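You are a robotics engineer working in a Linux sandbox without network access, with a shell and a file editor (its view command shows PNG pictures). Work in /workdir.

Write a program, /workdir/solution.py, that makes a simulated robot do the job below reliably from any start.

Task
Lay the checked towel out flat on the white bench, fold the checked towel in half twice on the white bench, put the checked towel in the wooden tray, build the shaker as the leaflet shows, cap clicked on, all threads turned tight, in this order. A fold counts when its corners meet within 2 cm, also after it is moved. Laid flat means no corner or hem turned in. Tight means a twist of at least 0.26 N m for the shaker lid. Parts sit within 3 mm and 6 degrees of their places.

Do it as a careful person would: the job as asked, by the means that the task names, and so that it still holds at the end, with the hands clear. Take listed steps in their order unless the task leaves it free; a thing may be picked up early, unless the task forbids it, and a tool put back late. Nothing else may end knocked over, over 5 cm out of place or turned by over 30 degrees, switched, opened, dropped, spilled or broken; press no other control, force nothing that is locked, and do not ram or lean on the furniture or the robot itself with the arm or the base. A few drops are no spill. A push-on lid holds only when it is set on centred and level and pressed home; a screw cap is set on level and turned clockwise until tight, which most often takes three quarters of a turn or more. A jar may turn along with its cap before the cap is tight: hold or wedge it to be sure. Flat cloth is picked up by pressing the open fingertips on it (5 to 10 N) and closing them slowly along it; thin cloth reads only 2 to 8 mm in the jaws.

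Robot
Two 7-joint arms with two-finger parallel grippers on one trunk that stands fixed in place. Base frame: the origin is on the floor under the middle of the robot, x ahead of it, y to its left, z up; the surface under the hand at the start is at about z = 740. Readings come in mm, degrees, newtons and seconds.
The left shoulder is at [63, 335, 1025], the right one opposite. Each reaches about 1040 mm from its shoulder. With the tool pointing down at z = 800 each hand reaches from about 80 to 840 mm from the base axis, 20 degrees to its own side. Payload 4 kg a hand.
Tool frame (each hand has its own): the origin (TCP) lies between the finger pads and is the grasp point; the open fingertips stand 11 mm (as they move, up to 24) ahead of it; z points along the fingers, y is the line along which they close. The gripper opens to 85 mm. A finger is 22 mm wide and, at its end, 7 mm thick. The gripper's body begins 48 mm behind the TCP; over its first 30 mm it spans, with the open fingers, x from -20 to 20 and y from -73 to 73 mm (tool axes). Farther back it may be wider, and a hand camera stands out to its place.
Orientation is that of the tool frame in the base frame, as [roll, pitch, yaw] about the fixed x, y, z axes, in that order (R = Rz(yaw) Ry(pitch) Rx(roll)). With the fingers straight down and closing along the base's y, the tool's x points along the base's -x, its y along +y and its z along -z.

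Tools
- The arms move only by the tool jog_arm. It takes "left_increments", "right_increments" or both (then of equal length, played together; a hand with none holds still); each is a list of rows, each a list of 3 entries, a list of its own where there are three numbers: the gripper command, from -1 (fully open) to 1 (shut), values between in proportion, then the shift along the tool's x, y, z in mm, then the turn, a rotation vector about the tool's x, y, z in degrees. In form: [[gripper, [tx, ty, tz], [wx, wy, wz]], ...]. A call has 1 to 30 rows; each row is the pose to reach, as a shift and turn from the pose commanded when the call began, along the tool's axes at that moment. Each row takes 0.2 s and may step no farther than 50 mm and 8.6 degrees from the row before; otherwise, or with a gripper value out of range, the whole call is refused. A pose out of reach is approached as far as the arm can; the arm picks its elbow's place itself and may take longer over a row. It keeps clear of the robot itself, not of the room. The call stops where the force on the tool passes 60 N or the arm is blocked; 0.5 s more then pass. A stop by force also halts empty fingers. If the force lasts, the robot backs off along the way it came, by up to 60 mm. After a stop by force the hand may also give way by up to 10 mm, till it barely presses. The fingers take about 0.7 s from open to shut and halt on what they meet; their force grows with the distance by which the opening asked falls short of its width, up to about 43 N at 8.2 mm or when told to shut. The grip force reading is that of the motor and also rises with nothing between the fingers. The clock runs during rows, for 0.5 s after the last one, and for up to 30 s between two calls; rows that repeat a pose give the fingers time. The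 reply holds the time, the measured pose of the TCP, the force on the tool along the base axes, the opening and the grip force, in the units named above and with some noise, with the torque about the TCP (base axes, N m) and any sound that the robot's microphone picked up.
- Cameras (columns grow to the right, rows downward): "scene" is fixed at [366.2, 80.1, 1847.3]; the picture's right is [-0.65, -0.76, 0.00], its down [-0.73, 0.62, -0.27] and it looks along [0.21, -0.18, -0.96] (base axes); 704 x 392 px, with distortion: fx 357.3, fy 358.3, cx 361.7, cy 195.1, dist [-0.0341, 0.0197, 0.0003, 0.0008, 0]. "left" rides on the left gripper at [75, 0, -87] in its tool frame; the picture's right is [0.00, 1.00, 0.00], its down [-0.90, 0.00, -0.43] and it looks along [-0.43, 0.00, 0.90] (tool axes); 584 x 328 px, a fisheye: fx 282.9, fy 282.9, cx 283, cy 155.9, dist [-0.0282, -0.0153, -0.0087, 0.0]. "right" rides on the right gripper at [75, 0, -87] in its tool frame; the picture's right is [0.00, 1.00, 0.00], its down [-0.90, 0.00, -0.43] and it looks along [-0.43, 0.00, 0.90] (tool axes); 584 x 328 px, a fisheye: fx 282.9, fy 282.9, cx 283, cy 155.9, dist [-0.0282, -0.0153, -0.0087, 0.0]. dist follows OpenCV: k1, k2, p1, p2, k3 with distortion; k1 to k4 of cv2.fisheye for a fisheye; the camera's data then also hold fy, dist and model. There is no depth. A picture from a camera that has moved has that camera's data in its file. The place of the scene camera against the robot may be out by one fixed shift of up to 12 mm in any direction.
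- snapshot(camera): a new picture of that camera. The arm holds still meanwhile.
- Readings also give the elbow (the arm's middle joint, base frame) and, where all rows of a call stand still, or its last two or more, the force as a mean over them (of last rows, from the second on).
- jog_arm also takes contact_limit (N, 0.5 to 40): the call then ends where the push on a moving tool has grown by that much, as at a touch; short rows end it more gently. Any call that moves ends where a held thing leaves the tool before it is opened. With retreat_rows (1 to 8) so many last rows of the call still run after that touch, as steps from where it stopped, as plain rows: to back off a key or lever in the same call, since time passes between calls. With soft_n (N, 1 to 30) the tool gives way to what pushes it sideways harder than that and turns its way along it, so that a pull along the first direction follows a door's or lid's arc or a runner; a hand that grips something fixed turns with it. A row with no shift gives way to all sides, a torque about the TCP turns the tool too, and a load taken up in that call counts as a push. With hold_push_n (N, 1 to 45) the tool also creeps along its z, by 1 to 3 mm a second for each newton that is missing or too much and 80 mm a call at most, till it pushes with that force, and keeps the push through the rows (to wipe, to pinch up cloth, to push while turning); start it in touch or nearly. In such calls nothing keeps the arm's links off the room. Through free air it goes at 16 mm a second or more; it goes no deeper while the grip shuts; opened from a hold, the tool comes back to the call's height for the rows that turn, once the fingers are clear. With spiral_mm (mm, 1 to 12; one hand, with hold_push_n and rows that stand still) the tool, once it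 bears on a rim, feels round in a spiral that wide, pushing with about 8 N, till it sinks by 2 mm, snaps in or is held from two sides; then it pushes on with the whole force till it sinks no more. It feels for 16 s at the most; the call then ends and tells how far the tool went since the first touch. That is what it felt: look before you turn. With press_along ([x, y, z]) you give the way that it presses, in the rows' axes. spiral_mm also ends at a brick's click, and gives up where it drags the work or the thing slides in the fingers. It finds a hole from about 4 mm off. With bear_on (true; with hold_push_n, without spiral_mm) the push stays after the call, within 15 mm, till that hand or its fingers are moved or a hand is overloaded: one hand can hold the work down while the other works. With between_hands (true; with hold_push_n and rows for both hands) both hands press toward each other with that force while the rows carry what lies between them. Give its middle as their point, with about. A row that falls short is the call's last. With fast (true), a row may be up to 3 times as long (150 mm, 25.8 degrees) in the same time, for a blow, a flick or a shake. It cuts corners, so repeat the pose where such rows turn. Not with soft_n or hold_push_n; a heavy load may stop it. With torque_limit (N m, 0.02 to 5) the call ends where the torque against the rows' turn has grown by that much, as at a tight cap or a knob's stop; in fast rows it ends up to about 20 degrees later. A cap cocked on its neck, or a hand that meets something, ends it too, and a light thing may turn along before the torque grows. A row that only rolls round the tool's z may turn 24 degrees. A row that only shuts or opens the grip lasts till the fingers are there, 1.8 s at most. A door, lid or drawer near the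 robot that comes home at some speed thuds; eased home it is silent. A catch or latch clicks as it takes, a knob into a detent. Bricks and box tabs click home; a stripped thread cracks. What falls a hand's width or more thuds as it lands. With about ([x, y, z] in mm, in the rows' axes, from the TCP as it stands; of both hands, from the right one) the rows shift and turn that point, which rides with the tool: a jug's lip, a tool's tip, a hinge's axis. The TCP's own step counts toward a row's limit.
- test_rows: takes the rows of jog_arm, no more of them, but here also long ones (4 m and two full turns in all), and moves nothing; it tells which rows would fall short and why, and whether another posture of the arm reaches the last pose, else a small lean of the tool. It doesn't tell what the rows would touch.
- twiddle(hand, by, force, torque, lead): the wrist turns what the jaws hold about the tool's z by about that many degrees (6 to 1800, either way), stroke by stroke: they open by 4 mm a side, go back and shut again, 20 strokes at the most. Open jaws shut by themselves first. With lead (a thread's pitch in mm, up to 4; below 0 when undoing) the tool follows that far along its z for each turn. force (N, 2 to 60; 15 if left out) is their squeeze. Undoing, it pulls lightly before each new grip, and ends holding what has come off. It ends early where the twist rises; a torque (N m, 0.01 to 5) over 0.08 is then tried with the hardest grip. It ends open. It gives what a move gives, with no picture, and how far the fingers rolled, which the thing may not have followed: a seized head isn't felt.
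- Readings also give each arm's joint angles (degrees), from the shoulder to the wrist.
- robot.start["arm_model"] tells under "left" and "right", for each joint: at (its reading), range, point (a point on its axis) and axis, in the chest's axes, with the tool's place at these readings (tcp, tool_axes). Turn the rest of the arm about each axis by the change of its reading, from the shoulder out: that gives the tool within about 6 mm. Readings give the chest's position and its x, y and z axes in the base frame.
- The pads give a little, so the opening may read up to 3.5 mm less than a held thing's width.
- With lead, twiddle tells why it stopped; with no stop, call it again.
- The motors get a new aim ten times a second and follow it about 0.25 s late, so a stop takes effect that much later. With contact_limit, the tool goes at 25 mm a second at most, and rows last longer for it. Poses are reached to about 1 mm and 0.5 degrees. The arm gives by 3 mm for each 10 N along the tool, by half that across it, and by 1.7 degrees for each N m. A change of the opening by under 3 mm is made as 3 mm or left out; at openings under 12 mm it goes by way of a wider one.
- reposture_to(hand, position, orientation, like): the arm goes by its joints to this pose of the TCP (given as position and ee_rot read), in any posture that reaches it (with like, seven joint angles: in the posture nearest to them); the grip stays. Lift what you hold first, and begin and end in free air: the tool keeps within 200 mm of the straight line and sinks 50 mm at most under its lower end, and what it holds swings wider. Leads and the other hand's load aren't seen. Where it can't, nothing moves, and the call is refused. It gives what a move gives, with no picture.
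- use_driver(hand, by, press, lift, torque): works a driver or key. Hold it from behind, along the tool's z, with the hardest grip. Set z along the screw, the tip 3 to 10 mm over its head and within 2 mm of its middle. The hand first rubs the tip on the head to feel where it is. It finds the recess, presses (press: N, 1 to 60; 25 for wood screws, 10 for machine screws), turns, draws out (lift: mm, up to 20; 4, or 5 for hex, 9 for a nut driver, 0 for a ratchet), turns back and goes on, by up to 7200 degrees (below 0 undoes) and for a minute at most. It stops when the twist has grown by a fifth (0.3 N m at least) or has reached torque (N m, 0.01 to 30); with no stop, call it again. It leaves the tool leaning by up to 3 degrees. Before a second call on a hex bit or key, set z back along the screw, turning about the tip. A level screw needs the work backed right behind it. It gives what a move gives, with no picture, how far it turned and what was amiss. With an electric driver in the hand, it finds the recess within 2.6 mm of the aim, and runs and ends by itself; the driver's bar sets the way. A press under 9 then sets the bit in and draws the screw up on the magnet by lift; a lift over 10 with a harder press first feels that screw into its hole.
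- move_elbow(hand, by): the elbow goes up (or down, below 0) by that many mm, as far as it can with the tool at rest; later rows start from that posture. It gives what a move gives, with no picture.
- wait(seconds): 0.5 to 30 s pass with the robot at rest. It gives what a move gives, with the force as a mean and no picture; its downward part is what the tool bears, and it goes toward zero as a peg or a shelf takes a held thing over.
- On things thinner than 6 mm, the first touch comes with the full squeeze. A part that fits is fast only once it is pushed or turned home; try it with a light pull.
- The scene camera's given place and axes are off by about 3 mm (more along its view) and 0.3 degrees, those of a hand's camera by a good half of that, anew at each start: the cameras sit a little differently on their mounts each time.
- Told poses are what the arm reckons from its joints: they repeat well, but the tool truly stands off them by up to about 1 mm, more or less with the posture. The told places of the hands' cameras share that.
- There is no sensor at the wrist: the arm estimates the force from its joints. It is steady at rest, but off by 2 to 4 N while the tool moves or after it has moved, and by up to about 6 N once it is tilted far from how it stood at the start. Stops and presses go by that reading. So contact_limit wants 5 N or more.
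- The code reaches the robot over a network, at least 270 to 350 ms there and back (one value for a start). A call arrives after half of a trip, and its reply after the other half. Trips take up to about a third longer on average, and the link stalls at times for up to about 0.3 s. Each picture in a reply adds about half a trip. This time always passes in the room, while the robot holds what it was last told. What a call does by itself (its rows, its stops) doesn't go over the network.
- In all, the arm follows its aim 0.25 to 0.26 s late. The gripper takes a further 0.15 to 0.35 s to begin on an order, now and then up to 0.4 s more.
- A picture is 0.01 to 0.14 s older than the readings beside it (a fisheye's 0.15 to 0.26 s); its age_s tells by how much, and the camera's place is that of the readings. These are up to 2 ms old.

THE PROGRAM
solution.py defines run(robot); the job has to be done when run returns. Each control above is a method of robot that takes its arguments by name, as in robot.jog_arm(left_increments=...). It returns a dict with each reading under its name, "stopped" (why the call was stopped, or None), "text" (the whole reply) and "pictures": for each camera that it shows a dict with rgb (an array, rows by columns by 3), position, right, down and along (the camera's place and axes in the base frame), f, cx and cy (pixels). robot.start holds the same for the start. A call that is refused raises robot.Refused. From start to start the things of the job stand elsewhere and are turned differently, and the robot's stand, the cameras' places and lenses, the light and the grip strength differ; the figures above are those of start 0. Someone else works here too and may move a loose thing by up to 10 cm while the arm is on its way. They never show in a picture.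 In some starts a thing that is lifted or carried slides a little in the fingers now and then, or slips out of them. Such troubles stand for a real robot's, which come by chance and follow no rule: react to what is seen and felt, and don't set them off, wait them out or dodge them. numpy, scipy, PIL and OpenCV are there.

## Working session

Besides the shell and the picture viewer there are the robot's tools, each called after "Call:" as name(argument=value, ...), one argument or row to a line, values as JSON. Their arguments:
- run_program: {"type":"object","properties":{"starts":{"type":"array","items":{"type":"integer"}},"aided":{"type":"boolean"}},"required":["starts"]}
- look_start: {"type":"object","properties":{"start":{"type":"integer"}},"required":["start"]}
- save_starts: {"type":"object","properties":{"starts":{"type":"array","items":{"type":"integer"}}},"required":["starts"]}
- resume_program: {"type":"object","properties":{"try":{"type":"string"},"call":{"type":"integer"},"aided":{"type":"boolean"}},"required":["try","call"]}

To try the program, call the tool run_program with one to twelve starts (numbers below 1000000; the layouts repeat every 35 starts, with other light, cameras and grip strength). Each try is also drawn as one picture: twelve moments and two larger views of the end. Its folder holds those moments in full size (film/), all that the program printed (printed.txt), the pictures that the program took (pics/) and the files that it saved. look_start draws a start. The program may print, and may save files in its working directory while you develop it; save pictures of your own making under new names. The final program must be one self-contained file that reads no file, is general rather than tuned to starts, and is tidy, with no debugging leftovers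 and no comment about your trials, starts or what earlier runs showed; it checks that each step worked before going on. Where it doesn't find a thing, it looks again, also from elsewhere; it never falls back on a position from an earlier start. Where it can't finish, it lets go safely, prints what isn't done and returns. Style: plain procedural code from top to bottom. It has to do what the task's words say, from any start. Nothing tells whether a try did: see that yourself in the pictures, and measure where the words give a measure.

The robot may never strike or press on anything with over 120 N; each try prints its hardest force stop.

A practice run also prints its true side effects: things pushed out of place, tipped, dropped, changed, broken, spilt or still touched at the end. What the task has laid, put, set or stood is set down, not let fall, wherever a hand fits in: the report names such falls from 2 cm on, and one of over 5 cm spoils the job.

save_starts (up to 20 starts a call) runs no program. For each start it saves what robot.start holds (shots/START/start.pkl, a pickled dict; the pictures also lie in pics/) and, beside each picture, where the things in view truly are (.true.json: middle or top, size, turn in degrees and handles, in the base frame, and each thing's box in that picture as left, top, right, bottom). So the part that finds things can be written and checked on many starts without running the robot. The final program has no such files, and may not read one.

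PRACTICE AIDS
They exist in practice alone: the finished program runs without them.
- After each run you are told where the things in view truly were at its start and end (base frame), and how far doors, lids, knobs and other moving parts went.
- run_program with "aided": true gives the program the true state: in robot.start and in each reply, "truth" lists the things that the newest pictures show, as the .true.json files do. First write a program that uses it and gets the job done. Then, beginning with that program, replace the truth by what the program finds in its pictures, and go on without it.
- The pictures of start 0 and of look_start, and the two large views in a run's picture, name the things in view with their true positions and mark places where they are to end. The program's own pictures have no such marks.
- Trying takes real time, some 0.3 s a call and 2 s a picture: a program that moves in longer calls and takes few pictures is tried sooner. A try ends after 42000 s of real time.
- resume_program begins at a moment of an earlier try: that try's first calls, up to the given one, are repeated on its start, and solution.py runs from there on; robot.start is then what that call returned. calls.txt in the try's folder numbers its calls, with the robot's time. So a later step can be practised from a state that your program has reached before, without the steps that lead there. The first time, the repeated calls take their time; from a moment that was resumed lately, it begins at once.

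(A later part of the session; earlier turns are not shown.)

Call:
run_program(
  starts=[1023,1049,1035,1045,17,2,10,12,1034,1046,1048,20],
  aided=true,
)

```text
start 1023: the program ran to its end; ended at 300 s after 132 calls; force stops 0; side effects: none; picture: runs/037_start1023/film.png
truly, at the start (base frame, mm): checked towel middle [604.0, -120.0, 743.0], its own corners [[397.0, 43.0, 744.0], [636.0, -129.0, 743.0], [773.0, -298.0, 741.0], [538.0, -103.0, 742.0]], 57% lying open; white bench top [730.0, 210.0, 740.0], turned -90.0 degrees; linen tray top [602.0, 245.0, 746.0], turned -100.0 degrees; shaker bottle middle [773.0, -424.0, 769.0], turned -79.0 degrees; wire mixing ball middle [499.0, -334.0, 767.0], turned -71.0 degrees; strainer middle [768.0, -340.0, 759.0], turned 55.0 degrees; carry ring middle [558.0, -402.0, 752.0], turned -90.0 degrees; shaker lid middle [417.0, -445.0, 763.0], turned -110.0 degrees; spout cap middle [637.0, -384.0, 758.0], turned -10.0 degrees; grey draining board middle [560.0, -360.0, 746.0], turned -90.0 degrees; wooden tray middle [602.0, 245.0, 752.0], turned -100.0 degrees
truly, at the end (base frame, mm): checked towel middle [590.0, 237.0, 753.0], its own corners [[471.0, 201.0, 753.0], [468.0, 210.0, 747.0], [467.0, 208.0, 749.0], [470.0, 194.0, 750.0]], 26% lying open; white bench top [730.0, 210.0, 740.0], turned -90.0 degrees; linen tray top [602.0, 245.0, 746.0], turned -100.0 degrees; shaker bottle middle [773.0, -424.0, 769.0], turned -79.0 degrees; wire mixing ball middle [499.0, -334.0, 767.0], turned -71.0 degrees; strainer middle [768.0, -340.0, 759.0], turned 55.0 degrees; carry ring middle [558.0, -402.0, 752.0], turned -90.0 degrees; shaker lid middle [417.0, -445.0, 763.0],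 turned -110.0 degrees; spout cap middle [637.0, -384.0, 758.0], turned -10.0 degrees; wooden tray middle [602.0, 245.0, 752.0], turned -100.0 degrees; grey draining board middle [560.0, -360.0, 746.0], turned -90.0 degrees; pink t-shirt middle [571.0, 483.0, 773.0], its own corners (two of the hem, then the upper outer ends) [[566.0, 485.0, 768.0], [570.0, 457.0, 741.0], [589.0, 532.0, 741.0], [615.0, 384.0, 741.0]], the middle of its top edge [643.0, 473.0, 742.0], 18% lying open; shaker leaflet middle [932.0, -222.0, 873.0], turned -85.0 degrees

start 1049: the program ran to its end; ended at 303 s after 124 calls; force stops 0; side effects: none; picture: runs/037_start1049/film.png
truly, at the start (base frame, mm): checked towel middle [604.0, -70.0, 743.0], its own corners [[397.0, 93.0, 744.0], [636.0, -79.0, 743.0], [773.0, -248.0, 741.0], [538.0, -53.0, 742.0]], 57% lying open; white bench top [730.0, 260.0, 740.0], turned -90.0 degrees; linen tray top [663.0, 295.0, 746.0], turned -90.0 degrees; shaker bottle middle [677.0, -331.0, 823.0], turned 180.0 degrees; wire mixing ball middle [470.0, -268.0, 768.0], turned -90.0 degrees; strainer middle [560.0, -268.0, 767.0], turned -90.0 degrees; carry ring middle [533.0, -394.0, 751.0], turned -104.0 degrees; shaker lid middle [422.0, -365.0, 765.0], turned -90.0 degrees; spout cap middle [726.0, -392.0, 750.0], turned -20.0 degrees; grey draining board middle [560.0, -310.0, 746.0], turned -90.0 degrees
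truly, at the end (base frame, mm): checked towel middle [664.0, 288.0, 750.0], its own corners [[546.0, 237.0, 755.0], [546.0, 240.0, 747.0], [546.0, 241.0, 749.0], [550.0, 224.0, 750.0]], 27% lying open; white bench top [730.0, 260.0, 740.0], turned -90.0 degrees; linen tray top [663.0, 295.0, 746.0], turned -90.0 degrees; shaker bottle middle [677.0, -331.0, 823.0], turned 180.0 degrees; wire mixing ball middle [470.0, -268.0, 768.0], turned -90.0 degrees; strainer middle [560.0, -268.0, 767.0], turned -90.0 degrees; carry ring middle [533.0, -394.0, 751.0], turned -104.0 degrees; shaker lid middle [422.0, -365.0, 765.0], turned -90.0 degrees; spout cap middle [726.0, -392.0, 750.0], turned -20.0 degrees; wooden tray middle [663.0, 295.0, 752.0], turned -90.0 degrees; grey draining board middle [560.0, -310.0, 746.0], turned -90.0 degrees; shaker leaflet middle [932.0, -193.0, 873.0], turned -89.0 degrees; pink t-shirt middle [571.0, 533.0, 773.0], its own corners (two of the hem, then the upper outer ends) [[566.0, 534.0, 768.0], [570.0, 507.0, 741.0], [589.0, 582.0, 741.0], [615.0, 434.0, 741.0]], the middle of its top edge [643.0, 523.0, 742.0], 18% lying open

start 1035: the program ran to its end; ended at 281 s after 126 calls; force stops 0; side effects: none; picture: runs/037_start1035/film.png
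truly, at the start (base frame, mm): checked towel middle [454.0, -170.0, 743.0], its own corners [[247.0, -7.0, 744.0], [486.0, -179.0, 743.0], [623.0, -348.0, 741.0], [388.0, -153.0, 742.0]], 57% lying open; white bench top [580.0, 160.0, 740.0], turned -90.0 degrees; linen tray top [465.0, 153.0, 746.0], turned -93.0 degrees; shaker bottle middle [637.0, -453.0, 815.0], turned 126.0 degrees; wire mixing ball middle [359.0, -403.0, 767.0], turned -75.0 degrees; strainer middle [398.0, -375.0, 767.0], turned -94.0 degrees; carry ring middle [390.0, -458.0, 752.0], turned -94.0 degrees; shaker lid middle [245.0, -492.0, 763.0], turned 131.0 degrees; spout cap middle [268.0, -394.0, 758.0], turned 14.0 degrees; grey draining board middle [395.0, -416.0, 746.0], turned -94.0 degrees; wooden tray middle [465.0, 153.0, 752.0], turned -93.0 degrees
truly, at the end (base frame, mm): checked towel middle [464.0, 156.0, 760.0], its own corners [[330.0, 106.0, 755.0], [471.0, 141.0, 748.0], [391.0, 119.0, 747.0], [328.0, 106.0, 747.0]], 23% lying open; white bench top [580.0, 160.0, 740.0], turned -90.0 degrees; linen tray top [465.0, 153.0, 746.0], turned -93.0 degrees; shaker bottle middle [637.0, -453.0, 815.0], turned 126.0 degrees; wire mixing ball middle [359.0, -403.0, 767.0], turned -75.0 degrees; strainer middle [398.0, -375.0, 767.0], turned -94.0 degrees; carry ring middle [390.0, -458.0, 752.0], turned -94.0 degrees; shaker lid middle [245.0, -492.0, 763.0], turned 131.0 degrees; spout cap middle [268.0, -394.0, 758.0], turned 14.0 degrees; wooden tray middle [465.0, 153.0, 752.0], turned -93.0 degrees; grey draining board middle [395.0, -416.0, 746.0], turned -94.0 degrees; shaker leaflet middle [779.0, -171.0, 873.0], turned -91.0 degrees; pink t-shirt middle [421.0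, 433.0, 773.0], its own corners (two of the hem, then the upper outer ends) [[416.0, 435.0, 768.0], [420.0, 407.0, 741.0], [439.0, 482.0, 741.0], [465.0, 334.0, 741.0]], the middle of its top edge [493.0, 423.0, 742.0], 18% lying open
The folded towel's top layer is not smooth.

start 1045: the program ran to its end; ended at 366 s after 163 calls; force stops 0; side effects: checked towel on the floor; picture: runs/037_start1045/film.png
truly, at the start (base frame, mm): checked towel middle [454.0, -120.0, 743.0], its own corners [[247.0, 43.0, 744.0], [486.0, -129.0, 743.0], [623.0, -298.0, 741.0], [388.0, -103.0, 742.0]], 57% lying open; white bench top [580.0, 210.0, 740.0], turned -90.0 degrees; linen tray top [418.0, 215.0, 746.0], turned -101.0 degrees; shaker bottle middle [499.0, -418.0, 823.0], turned -95.0 degrees; wire mixing ball middle [321.0, -233.0, 759.0], turned -136.0 degrees; strainer middle [584.0, -320.0, 759.0], turned -178.0 degrees; carry ring middle [415.0, -433.0, 752.0], turned -176.0 degrees; shaker lid middle [312.0, -402.0, 767.0], turned -90.0 degrees; spout cap middle [394.0, -337.0, 758.0], turned 34.0 degrees; wooden tray middle [418.0, 215.0, 752.0], turned -101.0 degrees; grey draining board middle [410.0, -360.0, 746.0], turned -90.0 degrees; shaker leaflet middle [756.0, -185.0, 873.0], turned -90.0 degrees
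truly, at the end (base frame, mm): checked towel middle [215.0, -75.0, 639.0], its own corners [[218.0, -118.0, 504.0], [240.0, -158.0, 556.0], [239.0, -163.0, 553.0], [240.0, -138.0, 532.0]], 7% lying open; white bench top [580.0, 210.0, 740.0], turned -90.0 degrees; linen tray top [418.0, 215.0, 746.0], turned -101.0 degrees; shaker bottle middle [499.0, -418.0, 823.0], turned -95.0 degrees; wire mixing ball middle [448.0, -306.0, 767.0], turned -136.0 degrees; strainer middle [584.0, -320.0, 759.0], turned -178.0 degrees; carry ring middle [415.0, -433.0, 752.0], turned -176.0 degrees; shaker lid middle [312.0, -402.0, 767.0], turned -90.0 degrees; spout cap middle [394.0, -337.0, 758.0], turned 34.0 degrees; wooden tray middle [418.0, 215.0, 752.0], turned -101.0 degrees; grey draining board middle [410.0, -360.0, 746.0], turned -90.0 degrees; shaker leaflet middle [773.0, -185.0, 873.0], turned -89.0 degrees
TROUBLE an arm met something on its way

start 17: the program ran to its end; ended at 348 s after 160 calls; force stops 0; side effects: checked towel on the floor; picture: runs/037_start17/film.png
truly, at the start (base frame, mm): checked towel middle [454.0, -220.0, 743.0], its own corners [[247.0, -57.0, 744.0], [486.0, -229.0, 743.0], [623.0, -398.0, 741.0], [388.0, -203.0, 742.0]], 57% lying open; white bench top [580.0, 110.0, 740.0], turned -90.0 degrees; linen tray top [469.0, 131.0, 746.0], turned -78.0 degrees; shaker bottle middle [495.0, -505.0, 823.0], turned -90.0 degrees; wire mixing ball middle [315.0, -424.0, 768.0], turned -90.0 degrees; strainer middle [596.0, -502.0, 759.0], turned -90.0 degrees; carry ring middle [404.0, -509.0, 752.0], turned -90.0 degrees; shaker lid middle [307.0, -508.0, 767.0], turned -90.0 degrees; spout cap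 middle [628.0, -424.0, 750.0], turned -145.0 degrees; grey draining board middle [405.0, -467.0, 746.0], turned -90.0 degrees; wooden tray middle [469.0, 131.0, 752.0], turned -78.0 degrees
truly, at the end (base frame, mm): checked towel middle [211.0, -185.0, 507.0], its own corners [[192.0, -194.0, 339.0], [264.0, -283.0, 461.0], [246.0, -283.0, 452.0], [211.0, -246.0, 385.0]], 12% lying open; white bench top [580.0, 110.0, 740.0], turned -90.0 degrees; linen tray top [469.0, 131.0, 746.0], turned -78.0 degrees; shaker bottle middle [495.0, -505.0, 823.0], turned -90.0 degrees; wire mixing ball middle [315.0, -424.0, 768.0], turned -90.0 degrees; strainer middle [596.0, -502.0, 759.0], turned -90.0 degrees; carry ring middle [404.0, -509.0, 752.0], turned -90.0 degrees; shaker lid middle [307.0, -508.0, 767.0], turned -90.0 degrees; spout cap middle [628.0, -424.0, 750.0], turned -145.0 degrees; grey draining board middle [405.0, -467.0, 746.0], turned -90.0 degrees; wooden tray middle [469.0, 131.0, 752.0], turned -78.0 degrees; shaker leaflet middle [785.0, -276.0, 873.0], turned -92.0 degrees
TROUBLE an arm met something on its way

start 2: the program ran to its end; ended at 297 s after 126 calls; force stops 0; side effects: none; picture: runs/037_start2/film.png
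truly, at the start (base frame, mm): checked towel middle [604.0, -220.0, 743.0], its own corners [[397.0, -57.0, 744.0], [636.0, -229.0, 743.0], [773.0, -398.0, 741.0], [538.0, -203.0, 742.0]], 57% lying open; white bench top [730.0, 110.0, 740.0], turned -90.0 degrees; linen tray top [698.0, 138.0, 746.0], turned -99.0 degrees; shaker bottle middle [668.0, -516.0, 823.0], turned -124.0 degrees; wire mixing ball middle [470.0, -418.0, 768.0], turned -90.0 degrees; strainer middle [560.0, -418.0, 767.0], turned -90.0 degrees; carry ring middle [558.0, -502.0, 752.0], turned -90.0 degrees; shaker lid middle [427.0, -483.0, 767.0], turned -173.0 degrees; spout cap middle [472.0, -562.0, 750.0], turned -161.0 degrees; wooden tray middle [698.0, 138.0, 752.0], turned -99.0 degrees; grey draining board middle [560.0, -460.0, 746.0], turned -90.0 degrees
truly, at the end (base frame, mm): checked towel middle [692.0, 126.0, 750.0], its own corners [[568.0, 89.0, 753.0], [568.0, 87.0, 747.0], [568.0, 87.0, 749.0], [570.0, 84.0, 749.0]], 28% lying open; white bench top [730.0, 110.0, 740.0], turned -90.0 degrees; linen tray top [698.0, 138.0, 746.0], turned -99.0 degrees; shaker bottle middle [668.0, -516.0, 823.0], turned -124.0 degrees; wire mixing ball middle [470.0, -418.0, 768.0], turned -90.0 degrees; strainer middle [560.0, -418.0, 767.0], turned -90.0 degrees; carry ring middle [558.0, -502.0, 752.0], turned -90.0 degrees; shaker lid middle [427.0, -483.0, 767.0], turned -173.0 degrees; spout cap middle [472.0, -562.0, 750.0], turned -161.0 degrees; wooden tray middle [698.0, 138.0, 752.0], turned -99.0 degrees; grey draining board middle [560.0, -460.0, 746.0], turned -90.0 degrees; shaker leaflet middle [943.0, -322.0, 873.0], turned -91.0 degrees; pink t-shirt middle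 [571.0, 383.0, 773.0], its own corners (two of the hem, then the upper outer ends) [[566.0, 385.0, 768.0], [570.0, 357.0, 741.0], [589.0, 432.0, 741.0], [615.0, 284.0, 741.0]], the middle of its top edge [643.0, 373.0, 742.0], 18% lying open

start 10: the program ran to its end; ended at 344 s after 134 calls; force stops 0; side effects: none; picture: runs/037_start10/film.png
truly, at the start (base frame, mm): checked towel middle [504.0, -120.0, 743.0], its own corners [[297.0, 43.0, 744.0], [536.0, -129.0, 743.0], [673.0, -298.0, 741.0], [438.0, -103.0, 742.0]], 57% lying open; white bench top [630.0, 210.0, 740.0], turned -90.0 degrees; linen tray top [560.0, 210.0, 746.0], turned -70.0 degrees; shaker bottle middle [569.0, -399.0, 823.0], turned 139.0 degrees; wire mixing ball middle [370.0, -318.0, 768.0], turned -90.0 degrees; strainer middle [460.0, -318.0, 767.0], turned -90.0 degrees; carry ring middle [458.0, -402.0, 752.0], turned -90.0 degrees; shaker lid middle [322.0, -447.0, 763.0], turned -115.0 degrees; spout cap middle [647.0, -356.0, 750.0], turned 178.0 degrees; wooden tray middle [560.0, 210.0, 752.0], turned -70.0 degrees; grey draining board middle [460.0, -360.0, 746.0], turned -90.0 degrees; shaker leaflet middle [829.0, -195.0, 873.0], turned -81.0 degrees
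truly, at the end (base frame, mm): checked towel middle [370.0, -83.0, 742.0], its own corners [[261.0, 78.0, 740.0], [258.0, -229.0, 734.0], [260.0, -237.0, 738.0], [270.0, 73.0, 742.0]], 51% lying open; white bench top [630.0, 210.0, 740.0], turned -90.0 degrees; linen tray top [548.0, 245.0, 746.0], turned -70.0 degrees; shaker bottle middle [569.0, -399.0, 823.0], turned 139.0 degrees; wire mixing ball middle [370.0, -318.0, 768.0], turned -90.0 degrees; strainer middle [460.0, -318.0, 767.0], turned -90.0 degrees; carry ring middle [458.0, -402.0, 752.0], turned -90.0 degrees; shaker lid middle [322.0, -447.0, 763.0], turned -115.0 degrees; spout cap middle [647.0, -356.0, 750.0], turned 178.0 degrees; wooden tray middle [548.0, 245.0, 752.0], turned -70.0 degrees; grey draining board middle [460.0, -360.0, 746.0], turned -90.0 degrees; shaker leaflet middle [829.0, -195.0, 873.0], turned -81.0 degrees; pink t-shirt middle [471.0, 483.0, 773.0], its own corners (two of the hem, then the upper outer ends) [[466.0, 485.0, 768.0], [470.0, 457.0, 741.0], [489.0, 532.0, 741.0], [515.0, 384.0, 741.0]], the middle of its top edge [543.0, 473.0, 742.0], 18% lying open
TROUBLE the fingers did not catch the two corners

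start 12: the program ran to its end; ended at 285 s after 127 calls; force stops 0; side effects: none; picture: runs/037_start12/film.png
truly, at the start (base frame, mm): checked towel middle [554.0, -120.0, 743.0], its own corners [[347.0, 43.0, 744.0], [586.0, -129.0, 743.0], [723.0, -298.0, 741.0], [488.0, -103.0, 742.0]], 57% lying open; white bench top [680.0, 210.0, 740.0], turned -90.0 degrees; linen tray top [601.0, 196.0, 746.0], turned -94.0 degrees; shaker bottle middle [692.0, -368.0, 815.0], turned -129.0 degrees; wire mixing ball middle [430.0, -367.0, 767.0], turned 108.0 degrees; strainer middle [517.0, -321.0, 767.0], turned -87.0 degrees; carry ring middle [567.0, -411.0, 752.0], turned 131.0 degrees; shaker lid middle [422.0, -444.0, 767.0], turned -91.0 degrees; spout cap middle [346.0, -375.0, 750.0], turned 140.0 degrees; grey draining board middle [519.0, -363.0, 746.0], turned -87.0 degrees; wooden tray middle [601.0, 196.0, 752.0], turned -94.0 degrees
truly, at the end (base frame, mm): checked towel middle [601.0, 202.0, 751.0], its own corners [[482.0, 150.0, 752.0], [483.0, 152.0, 747.0], [485.0, 150.0, 748.0], [483.0, 139.0, 751.0]], 27% lying open; white bench top [680.0, 210.0, 740.0], turned -90.0 degrees; linen tray top [602.0, 204.0, 746.0], turned -93.0 degrees; shaker bottle middle [692.0, -368.0, 815.0], turned -129.0 degrees; wire mixing ball middle [430.0, -367.0, 767.0], turned 108.0 degrees; strainer middle [517.0, -321.0, 767.0], turned -87.0 degrees; carry ring middle [567.0, -411.0, 752.0], turned 131.0 degrees; shaker lid middle [422.0, -444.0, 767.0], turned -91.0 degrees; spout cap middle [346.0, -375.0, 750.0], turned 140.0 degrees; wooden tray middle [602.0, 204.0, 752.0], turned -93.0 degrees; grey draining board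 middle [519.0, -363.0, 746.0], turned -87.0 degrees; shaker leaflet middle [870.0, -174.0, 873.0], turned -83.0 degrees; pink t-shirt middle [521.0, 483.0, 773.0], its own corners (two of the hem, then the upper outer ends) [[516.0, 485.0, 768.0], [520.0, 457.0, 741.0], [539.0, 532.0, 741.0], [565.0, 384.0, 741.0]], the middle of its top edge [593.0, 473.0, 742.0], 18% lying open

start 1034: the program ran to its end; ended at 469 s after 189 calls; force stops 0; side effects: none; picture: runs/037_start1034/film.png
truly, at the start (base frame, mm): checked towel middle [554.0, -170.0, 743.0], its own corners [[347.0, -7.0, 744.0], [586.0, -179.0, 743.0], [723.0, -348.0, 741.0], [488.0, -153.0, 742.0]], 57% lying open; white bench top [680.0, 160.0, 740.0], turned -90.0 degrees; linen tray top [593.0, 160.0, 746.0], turned -98.0 degrees; shaker bottle middle [600.0, -448.0, 823.0], turned -90.0 degrees; wire mixing ball middle [391.0, -287.0, 759.0], turned -95.0 degrees; strainer middle [499.0, -430.0, 767.0], turned 33.0 degrees; carry ring middle [707.0, -427.0, 744.0], turned -93.0 degrees; shaker lid middle [412.0, -452.0, 767.0], turned -90.0 degrees; spout cap middle [595.0, -368.0, 758.0], turned -90.0 degrees; grey draining board middle [510.0, -410.0, 746.0], turned -90.0 degrees; wooden tray middle [593.0, 160.0, 752.0], turned -98.0 degrees
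truly, at the end (base frame, mm): checked towel middle [569.0, 170.0, 773.0], its own corners [[550.0, 266.0, 764.0], [570.0, 116.0, 748.0], [572.0, 150.0, 747.0], [572.0, 267.0, 755.0]], 18% lying open; white bench top [680.0, 160.0, 740.0], turned -90.0 degrees; linen tray top [593.0, 160.0, 746.0], turned -98.0 degrees; shaker bottle middle [580.0, -150.0, 815.0], turned -94.0 degrees; wire mixing ball middle [577.0, -155.0, 764.0], turned -95.0 degrees; carry ring middle [594.0, -150.0, 868.0], turned -94.0 degrees; shaker lid middle [580.0, -150.0, 893.0], turned -79.0 degrees; spout cap middle [580.0, -150.0, 907.0], turned -77.0 degrees; wooden tray middle [593.0, 160.0, 752.0], turned -98.0 degrees; shaker leaflet middle [887.0, -215.0, 873.0], turned -95.0 degrees; grey draining board middle [510.0, -410.0, 746.0], turned -90.0 degrees
TROUBLE skipped
EXC <run_path>.Trouble: the cap was not heard to click

start 1046: the program ran to its end; ended at 665 s after 207 calls; force stops 0; side effects: shaker lid on the floor; picture: runs/037_start1046/film.png
truly, at the start (base frame, mm): checked towel middle [554.0, -170.0, 743.0], its own corners [[347.0, -7.0, 744.0], [586.0, -179.0, 743.0], [723.0, -348.0, 741.0], [488.0, -153.0, 742.0]], 57% lying open; white bench top [680.0, 160.0, 740.0], turned -90.0 degrees; linen tray top [576.0, 198.0, 746.0], turned -85.0 degrees; shaker bottle middle [639.0, -455.0, 823.0], turned 165.0 degrees; wire mixing ball middle [420.0, -368.0, 768.0], turned -90.0 degrees; strainer middle [510.0, -368.0, 767.0], turned -90.0 degrees; carry ring middle [508.0, -452.0, 752.0], turned -90.0 degrees; shaker lid middle [395.0, -501.0, 764.0], turned -113.0 degrees; spout cap middle [497.0, -516.0, 750.0], turned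 53.0 degrees; grey draining board middle [510.0, -410.0, 746.0], turned -90.0 degrees; wooden tray middle [576.0, 198.0, 752.0], turned -85.0 degrees
truly, at the end (base frame, mm): checked towel middle [569.0, 213.0, 776.0], its own corners [[555.0, 300.0, 765.0], [531.0, 114.0, 747.0], [590.0, 225.0, 747.0], [610.0, 275.0, 747.0]], 16% lying open; white bench top [680.0, 160.0, 740.0], turned -90.0 degrees; linen tray top [576.0, 198.0, 746.0], turned -85.0 degrees; shaker bottle middle [583.0, -153.0, 815.0], turned 171.0 degrees; wire mixing ball middle [582.0, -151.0, 764.0], turned -86.0 degrees; strainer middle [530.0, -236.0, 759.0], turned -89.0 degrees; carry ring middle [563.0, -56.0, 744.0], turned 38.0 degrees; spout cap middle [497.0, -516.0, 750.0], turned 53.0 degrees; wooden tray middle [576.0, 198.0, 752.0], turned -85.0 degrees; grey draining board middle [510.0, -410.0, 746.0], turned -90.0 degrees; shaker leaflet middle [905.0, -261.0, 873.0], turned -91.0 degrees
TROUBLE skipped
EXC <run_path>.Trouble: the lid was not found

start 1048: the program ran to its end; ended at 530 s after 207 calls; force stops 0; side effects: none; picture: runs/037_start1048/film.png
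truly, at the start (base frame, mm): checked towel middle [604.0, -220.0, 743.0], its own corners [[397.0, -57.0, 744.0], [636.0, -229.0, 743.0], [773.0, -398.0, 741.0], [538.0, -203.0, 742.0]], 57% lying open; white bench top [730.0, 110.0, 740.0], turned -90.0 degrees; linen tray top [586.0, 129.0, 746.0], turned -101.0 degrees; shaker bottle middle [791.0, -436.0, 800.0], turned 98.0 degrees; wire mixing ball middle [470.0, -418.0, 768.0], turned -90.0 degrees; strainer middle [560.0, -418.0, 767.0], turned -90.0 degrees; carry ring middle [604.0, -504.0, 752.0], turned -3.0 degrees; shaker lid middle [455.0, -548.0, 766.0], turned 99.0 degrees; spout cap middle [744.0, -534.0, 750.0], turned -38.0 degrees; wooden tray middle [586.0, 129.0, 752.0], turned -101.0 degrees; grey draining board middle [560.0, -460.0, 746.0], turned -90.0 degrees; pink t-shirt middle [571.0, 383.0, 773.0], its own corners (two of the hem, then the upper outer ends) [[566.0, 385.0, 768.0], [570.0, 357.0, 741.0], [589.0, 432.0, 741.0], [615.0, 284.0, 741.0]], the middle of its top edge [643.0, 373.0, 742.0], 18% lying open
truly, at the end (base frame, mm): checked towel middle [589.0, 152.0, 779.0], its own corners [[574.0, 288.0, 765.0], [603.0, 87.0, 758.0], [558.0, 153.0, 747.0], [541.0, 135.0, 802.0]], 17% lying open; white bench top [730.0, 110.0, 740.0], turned -90.0 degrees; linen tray top [586.0, 129.0, 746.0], turned -101.0 degrees; shaker bottle middle [506.0, -195.0, 815.0], turned 82.0 degrees; wire mixing ball middle [512.0, -195.0, 764.0], turned -91.0 degrees; strainer middle [507.0, -195.0, 887.0], turned -98.0 degrees; carry ring middle [519.0, -191.0, 868.0], turned -69.0 degrees; shaker lid middle [506.0, -195.0, 893.0], turned 112.0 degrees; spout cap middle [506.0, -195.0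, 906.0], turned -34.0 degrees; wooden tray middle [586.0, 129.0, 752.0], turned -101.0 degrees; grey draining board middle [560.0, -461.0, 746.0], turned -90.0 degrees; pink t-shirt middle [571.0, 383.0, 773.0], its own corners (two of the hem, then the upper outer ends) [[566.0, 385.0, 768.0], [570.0, 357.0, 741.0], [589.0, 432.0, 741.0], [615.0, 284.0, 741.0]], the middle of its top edge [643.0, 373.0, 742.0], 17% lying open; shaker leaflet middle [929.0, -309.0, 873.0], turned -90.0 degrees
TROUBLE skipped

start 20: the program ran to its end; ended at 366 s after 137 calls; force stops 0; side effects: none; picture: runs/037_start20/film.png
truly, at the start (base frame, mm): checked towel middle [454.0, -170.0, 743.0], its own corners [[247.0, -7.0, 744.0], [486.0, -179.0, 743.0], [623.0, -348.0, 741.0], [388.0, -153.0, 742.0]], 57% lying open; white bench top [580.0, 160.0, 740.0], turned -90.0 degrees; linen tray top [465.0, 153.0, 746.0], turned -93.0 degrees; shaker bottle middle [637.0, -453.0, 815.0], turned 126.0 degrees; wire mixing ball middle [359.0, -403.0, 767.0], turned -75.0 degrees; strainer middle [398.0, -375.0, 767.0], turned -94.0 degrees; carry ring middle [390.0, -458.0, 752.0], turned -94.0 degrees; shaker lid middle [245.0, -492.0, 763.0], turned 131.0 degrees; spout cap middle [268.0, -394.0, 758.0], turned 14.0 degrees; grey draining board middle [395.0, -416.0, 746.0], turned -94.0 degrees; wooden tray middle [465.0, 153.0, 752.0], turned -93.0 degrees; shaker leaflet middle [762.0, -171.0, 873.0], turned -93.0 degrees
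truly, at the end (base frame, mm): checked towel middle [464.0, 170.0, 777.0], its own corners [[427.0, 261.0, 779.0], [490.0, 147.0, 754.0], [459.0, 157.0, 747.0], [453.0, 238.0, 747.0]], 16% lying open; white bench top [580.0, 160.0, 740.0], turned -90.0 degrees; linen tray top [465.0, 153.0, 746.0], turned -93.0 degrees; shaker bottle middle [481.0, -155.0, 815.0], turned 129.0 degrees; wire mixing ball middle [477.0, -151.0, 764.0], turned -86.0 degrees; strainer middle [481.0, -154.0, 887.0], turned -96.0 degrees; carry ring middle [492.0, -161.0, 868.0], turned -116.0 degrees; shaker lid middle [481.0, -155.0, 893.0], turned 124.0 degrees; spout cap middle [481.0, -155.0, 906.0], turned 11.0 degrees; wooden tray middle [465.0, 153.0, 752.0], turned -93.0 degrees; shaker leaflet middle [762.0, -171.0, 873.0], turned -93.0 degrees; grey draining board middle [395.0, -416.0, 746.0], turned -94.0 degrees; pink t-shirt middle [421.0, 433.0, 773.0], its own corners (two of the hem, then the upper outer ends) [[416.0, 435.0, 768.0], [420.0, 407.0, 741.0], [439.0, 482.0, 741.0], [465.0, 334.0, 741.0]], the middle of its top edge [493.0, 423.0, 742.0], 18% lying open
TROUBLE skipped
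```

```bash
cd /workdir; tail -42 runs/037_start1034/log.txt | grep -v "AT \|TW \|TR \|LF " | cut -c1-200
```

```text
173 t 440.7 r [578.8, -150.5, 919.9] [-180, 0, 0] F [2.2, -1.2, 3.2] gap 27.0 37.9 q [20, 38, 2, 76, -1, 66, -18] el [306, -247, 1356] click_on/press_cap 
174 t 442.2 r [577.5, -151.0, 955.2] [-180, 0, 0] F [1.1, -1.0, 0.5] gap 27.0 37.9 q [20, 36, 2, 72, -1, 71, -18] el [295, -251, 1364] click_on/press_cap 
175 t 443.3 r [577.6, -150.9, 954.7] [-180, 0, 0] F [1.0, -0.9, 0.6] gap 27.0 37.6 q [20, 36, 2, 72, -1, 71, -18] el [296, -251, 1364] press_cap/jaws 
176 t 446.2 r [578.0, -150.6, 932.0] [-180, 0, 0] F [1.0, -1.4, 1.3] gap 27.0 37.8 q [20, 37, 2, 75, -1, 68, -18] el [302, -248, 1359] press_cap/sink 
177 t 448.1 r [578.7, -150.7, 926.5] [-180, 0, 0] F [2.8, -1.1, 1.8] gap 27.0 38.0 q [20, 38, 2, 75, -1, 67, -18] el [303, -248, 1358] click_on/press_cap 
178 t 449.9 r [579.6, -150.2, 920.3] [-180, 0, 0] F [1.5, 0.0, 8.2] gap 27.0 37.3 q [20, 38, 2, 76, -1, 66, -18] el [306, -247, 1356] click_on/press_cap 
179 t 451.8 r [579.9, -150.1, 920.2] [-180, 0, 0] F [-3.0, -1.8, 22.3] gap 27.0 37.8 q [20, 38, 2, 76, -1, 66, -18] el [306, -247, 1356] click_on/press_cap 
180 t 453.6 r [580.1, -149.9, 920.2] [-180, -1, 0] F [-2.4, -1.8, 30.2] gap 27.0 37.6 q [20, 38, 2, 76, -1, 66, -18] el [306, -247, 1356] click_on/press_cap 
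181 t 455.5 r [580.6, -149.6, 919.9] [-180, -1, 0] F [-3.3, -1.4, 38.0] gap 27.0 37.8 q [20, 38, 2, 76, -1, 66, -18] el [306, -247, 1356] click_on/press_cap 
182 t 457.4 r [580.9, -149.3, 919.9] [-180, -1, 0] F [-3.4, -0.8, 42.7] gap 27.0 37.4 q [20, 38, 2, 76, -1, 66, -18] el [306, -247, 1356] click_on/press_cap 
183 snap right 27.0 pressed again
184 t 459.7 r [578.4, -151.4, 920.1] [-180, 0, 0] F [3.5, -0.2, 6.3] gap 27.0 37.5 q [20, 38, 2, 76, -1, 66, -18] el [305, -248, 1357] click_on/press_cap 
    !! EXC Traceback (most recent call last):
  File "solution.py", line 1802, in dev_run
    trial_run(v) if v.get("ring") or v.get("lid") else build_shaker()
                                                       ~~~~~~~~~~~~^^
  File "solution.py", line 1616, in build_shaker
    fit("cap", click_on)
    ~~~^^^^^^^^^^^^^^^^^
  File "solution.py", line 1518, in fit
    if finish(name, grip):
       ~~~~~~^^^^^^^^^^^^
  File "solution.py", line 1595, in click_on
    raise Trouble("the cap was not heard to click")
<run_path>.Trouble: the cap was not heard to click

185 t 461.2 r [578.1, -151.4, 920.1] [-180, 0, 0] F [1.2, -0.3, 1.7] gap 27.0 37.5 q [20, 38, 2, 76, -1, 66, -18] el [304, -248, 1357] dev_run/let_go_safely stopped in row 3 (right hand): the force on
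186 t 463.1 r [576.5, -151.3, 920.4] [180, 0, 0] F [0.6, -1.0, 1.4] gap 52.4 0.1 q [20, 38, 2, 76, -1, 66, -18] el [305, -247, 1357] let_go_safely/jaws 
187 t 465.0 r [576.1, -151.6, 1020.4] [180, 0, 0] F [-0.5, -0.9, -0.9] gap 52.4 0.0 q [20, 34, 2, 64, -1, 82, -18] el [282, -255, 1374] dev_run/let_go_safely 
188 t 466.4 l [579.1, -143.4, 804.3] [180, 60, 94] F [0.9, 1.6, 0.9] gap 83.2 0.1 q [18, 62, -8, 86, -91, 45, -37] el [416, 223, 1222] let_go_safely/jaws 
189 t 468.4 l [574.4, -82.8, 869.2] [180, 60, 94] F [1.0, 1.7, 0.2] gap 83.2 0.1 q [12, 53, -7, 93, -85, 49, -42] el [388, 265, 1281] dev_run/let_go_safely 
```

```bash
cd /workdir; grep -v "TW \|TR \|LF " runs/037_start1046/log.txt | awk '/STEP shaker/{p=1} p' | grep ">>\|!!\|AT lid\|AT ring\|AT strainer\|AT bottle" | cut -c1-170 | uniq | head -120
```

```text
    >> STEP shaker 71.1
   AT bottle [639.0, -455.0, 823.0] 0 165.0 [748.0, 898.0]
   AT strainer [510.0, -368.0, 767.0] 0 -90.0 [748.0, 787.0]
   AT ring [508.0, -452.0, 752.0] 0 -90.0 [748.0, 756.0]
   AT lid [395.0, -501.0, 764.0] 11 -113.0 [739.0, 789.0]
   AT bottle [639.0, -455.0, 823.0] 0 165.0 [748.0, 898.0]
   AT strainer [510.0, -368.0, 767.0] 0 -90.0 [748.0, 787.0]
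   AT ring [508.0, -452.0, 752.0] 0 -90.0 [748.0, 756.0]
   AT lid [395.0, -501.0, 764.0] 11 -113.0 [739.0, 789.0]
    >> seen strainer [ 510. -369.] 1.8
    >> seen ball [ 418. -367.] 2.2
    >> seen ring [ 495. -454.] 2.4
    >> seen lid [ 395. -502.] 1.8
    >> seen cap [ 497. -519.] 1.8
    >> seen bottle (array([ 637.18315363, -457.36546459,  817.        ]), 0, 0)
   AT bottle [639.0, -455.0, 823.0] 0 165.0 [748.0, 898.0]
   AT strainer [510.0, -368.0, 767.0] 0 -90.0 [748.0, 787.0]
   AT ring [508.0, -452.0, 752.0] 0 -90.0 [748.0, 756.0]
   AT lid [395.0, -501.0, 764.0] 11 -113.0 [739.0, 789.0]
    >> close bottle (array([ 635.76225184, -454.84849737,  817.        ]), 0, 0)
   AT bottle [582.0, -159.0, 815.0] 0 165.0 [740.0, 890.0]
   AT strainer [510.0, -368.0, 767.0] 0 -90.0 [748.0, 787.0]
   AT ring [508.0, -452.0, 752.0] 0 -90.0 [748.0, 756.0]
   AT lid [395.0, -501.0, 764.0] 11 -113.0 [739.0, 789.0]
    >> close bottle (array([ 582.54820855, -159.63604722,  817.        ]), 0, 0)
   AT bottle [580.0, -160.0, 815.0] 0 166.0 [740.0, 891.0]
   AT strainer [510.0, -368.0, 767.0] 0 -90.0 [748.0, 787.0]
   AT ring [508.0, -452.0, 752.0] 0 -90.0 [748.0, 756.0]
   AT lid [395.0, -501.0, 764.0] 11 -113.0 [739.0, 789.0]
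    >> close ball [ 417.8 -368.4] 2.8
    >> touch ball 0 True 748.3
    >> got ball 37.6
    !! heard: thud
   AT bottle [580.0, -160.0, 815.0] 0 166.0 [740.0, 891.0]
   AT strainer [510.0, -368.0, 767.0] 0 -90.0 [748.0, 787.0]
   AT ring [508.0, -452.0, 752.0] 0 -90.0 [748.0, 756.0]
   AT lid [395.0, -501.0, 764.0] 11 -113.0 [739.0, 789.0]
    >> close strainer [ 508.7 -368.6] 1.8
    >> touch strainer 40 False 732.6
   AT bottle [580.0, -160.0, 815.0] 1 166.0 [740.0, 891.0]
   AT strainer [559.0, -407.0, 767.0] 0 -89.0 [748.0, 787.0]
   AT ring [508.0, -452.0, 752.0] 0 -90.0 [748.0, 756.0]
   AT lid [395.0, -501.0, 764.0] 11 -113.0 [739.0, 789.0]
    >> close strainer [ 559.4 -408.2] 1.8
   AT bottle [581.0, -160.0, 815.0] 1 166.0 [740.0, 891.0]
   AT strainer [559.0, -407.0, 767.0] 0 -89.0 [748.0, 787.0]
   AT ring [508.0, -452.0, 752.0] 0 -90.0 [748.0, 756.0]
   AT lid [395.0, -501.0, 764.0] 11 -113.0 [739.0, 789.0]
    >> close strainer [ 557.5 -407. ] 1.7
    >> touch strainer 10 True 750.2
    >> got strainer 9.1
    >> seat strainer 892.3 [0.8 0.5]
   AT bottle [581.0, -160.0, 815.0] 1 166.0 [740.0, 891.0]
   AT strainer [583.0, -150.0, 910.0] 0 -89.0 [890.0, 929.0]
   AT ring [508.0, -452.0, 752.0] 0 -90.0 [748.0, 756.0]
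   AT lid [395.0, -501.0, 764.0] 11 -113.0 [739.0, 789.0]
    !! the right tool went since the first touch: [0.9, -3.4, -22.7]
    >> seat strainer 869.5 [ 1.6 -3.4]
   AT bottle [582.0, -158.0, 816.0] 3 169.0 [740.0, 893.0]
   AT strainer [584.0, -154.0, 889.0] 2 -86.0 [868.0, 910.0]
   AT ring [508.0, -452.0, 752.0] 0 -90.0 [748.0, 756.0]
   AT lid [395.0, -501.0, 764.0] 11 -113.0 [739.0, 789.0]
   AT bottle [582.0, -158.0, 816.0] 3 169.0 [740.0, 893.0]
   AT strainer [583.0, -154.0, 889.0] 3 -86.0 [868.0, 910.0]
   AT ring [508.0, -452.0, 752.0] 0 -90.0 [748.0, 756.0]
   AT lid [395.0, -501.0, 764.0] 11 -113.0 [739.0, 789.0]
    >> bias [ 3.1 -4.5] 1.6
   AT bottle [582.0, -158.0, 816.0] 3 169.0 [740.0, 893.0]
   AT strainer [583.0, -154.0, 889.0] 3 -86.0 [868.0, 910.0]
   AT ring [508.0, -452.0, 752.0] 0 -90.0 [748.0, 756.0]
   AT lid [395.0, -501.0, 764.0] 11 -113.0 [739.0, 789.0]
    >> close ring [ 490.7 -448.4] 2.9
    >> touch ring -30 True 748.2
    >> got ring 59.7
    >> hooked [-1.6, -4.3, 0.0]
    >> seat ring 879.2 [-0.9 -1.6]
   AT bottle [584.0, -156.0, 817.0] 4 169.0 [740.0, 894.0]
   AT strainer [585.0, -151.0, 889.0] 4 -88.0 [867.0, 911.0]
   AT ring [596.0, -145.0, 881.0] 11 -59.0 [867.0, 895.0]
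   AT lid [395.0, -501.0, 764.0] 11 -112.0 [739.0, 789.0]
   AT bottle [584.0, -156.0, 817.0] 4 169.0 [740.0, 894.0]
   AT strainer [585.0, -151.0, 889.0] 4 -88.0 [868.0, 911.0]
   AT ring [708.0, -239.0, 744.0] 0 -57.0 [740.0, 748.0]
   AT lid [395.0, -501.0, 764.0] 11 -112.0 [739.0, 789.0]
    >> close ring [ 694.7 -241.8] 2.3
    >> touch ring 0 True 740.6
    >> got ring 59.3
    >> hooked [-0.4, -3.7, 6.1]
    >> seat ring 873.1 [0.4 0.9]
   AT bottle [583.0, -155.0, 817.0] 4 169.0 [740.0, 894.0]
   AT strainer [583.0, -150.0, 889.0] 4 -91.0 [868.0, 910.0]
   AT ring [594.0, -142.0, 887.0] 26 -55.0 [865.0, 908.0]
   AT lid [395.0, -501.0, 764.0] 11 -112.0 [739.0, 789.0]
   AT bottle [583.0, -156.0, 817.0] 4 169.0 [740.0, 893.0]
   AT strainer [583.0, -150.0, 889.0] 4 -91.0 [868.0, 910.0]
   AT ring [594.0, -142.0, 886.0] 27 -54.0 [865.0, 908.0]
   AT lid [395.0, -501.0, 764.0] 11 -112.0 [739.0, 789.0]
    >> close lid [ 390.4 -496.8] 1.8
    >> touch lid 0 True 748.0
    >> got lid 61.9
   AT bottle [583.0, -156.0, 817.0] 4 169.0 [740.0, 893.0]
   AT strainer [583.0, -150.0, 889.0] 4 -91.0 [868.0, 910.0]
   AT ring [595.0, -142.0, 886.0] 26 -54.0 [865.0, 908.0]
   AT lid [694.0, -244.0, 759.0] 0 -112.0 [740.0, 778.0]
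    >> close lid [ 689.9 -240.2] 1.9
    >> touch lid 0 True 740.4
    >> got lid 60.0
    >> hooked [0.0, -4.0, 7.5]
    >> seat lid 892.3 [ 3.8 -1.6]
   AT bottle [583.0, -155.0, 817.0] 3 169.0 [740.0, 893.0]
   AT strainer [583.0, -150.0, 889.0] 3 -92.0 [868.0, 910.0]
   AT ring [594.0, -142.0, 886.0] 27 -54.0 [865.0, 908.0]
   AT lid [590.0, -152.0, 916.0] 10 -111.0 [890.0, 942.0]
    !! the right tool went since the first touch: [-3.3, 4.9, -0.6]
    >> seat lid 888.3 [2.1 3.8]
   AT bottle [582.0, -152.0, 817.0] 5 172.0 [739.0, 895.0]
   AT strainer [581.0, -145.0, 889.0] 5 -88.0 [868.0, 911.0]
   AT ring [591.0, -136.0, 887.0] 28 -50.0 [864.0, 909.0]
   AT lid [590.0, -147.0, 918.0] 12 -110.0 [891.0, 945.0]
   AT bottle [582.0, -152.0, 817.0] 5 172.0 [739.0, 895.0]
```

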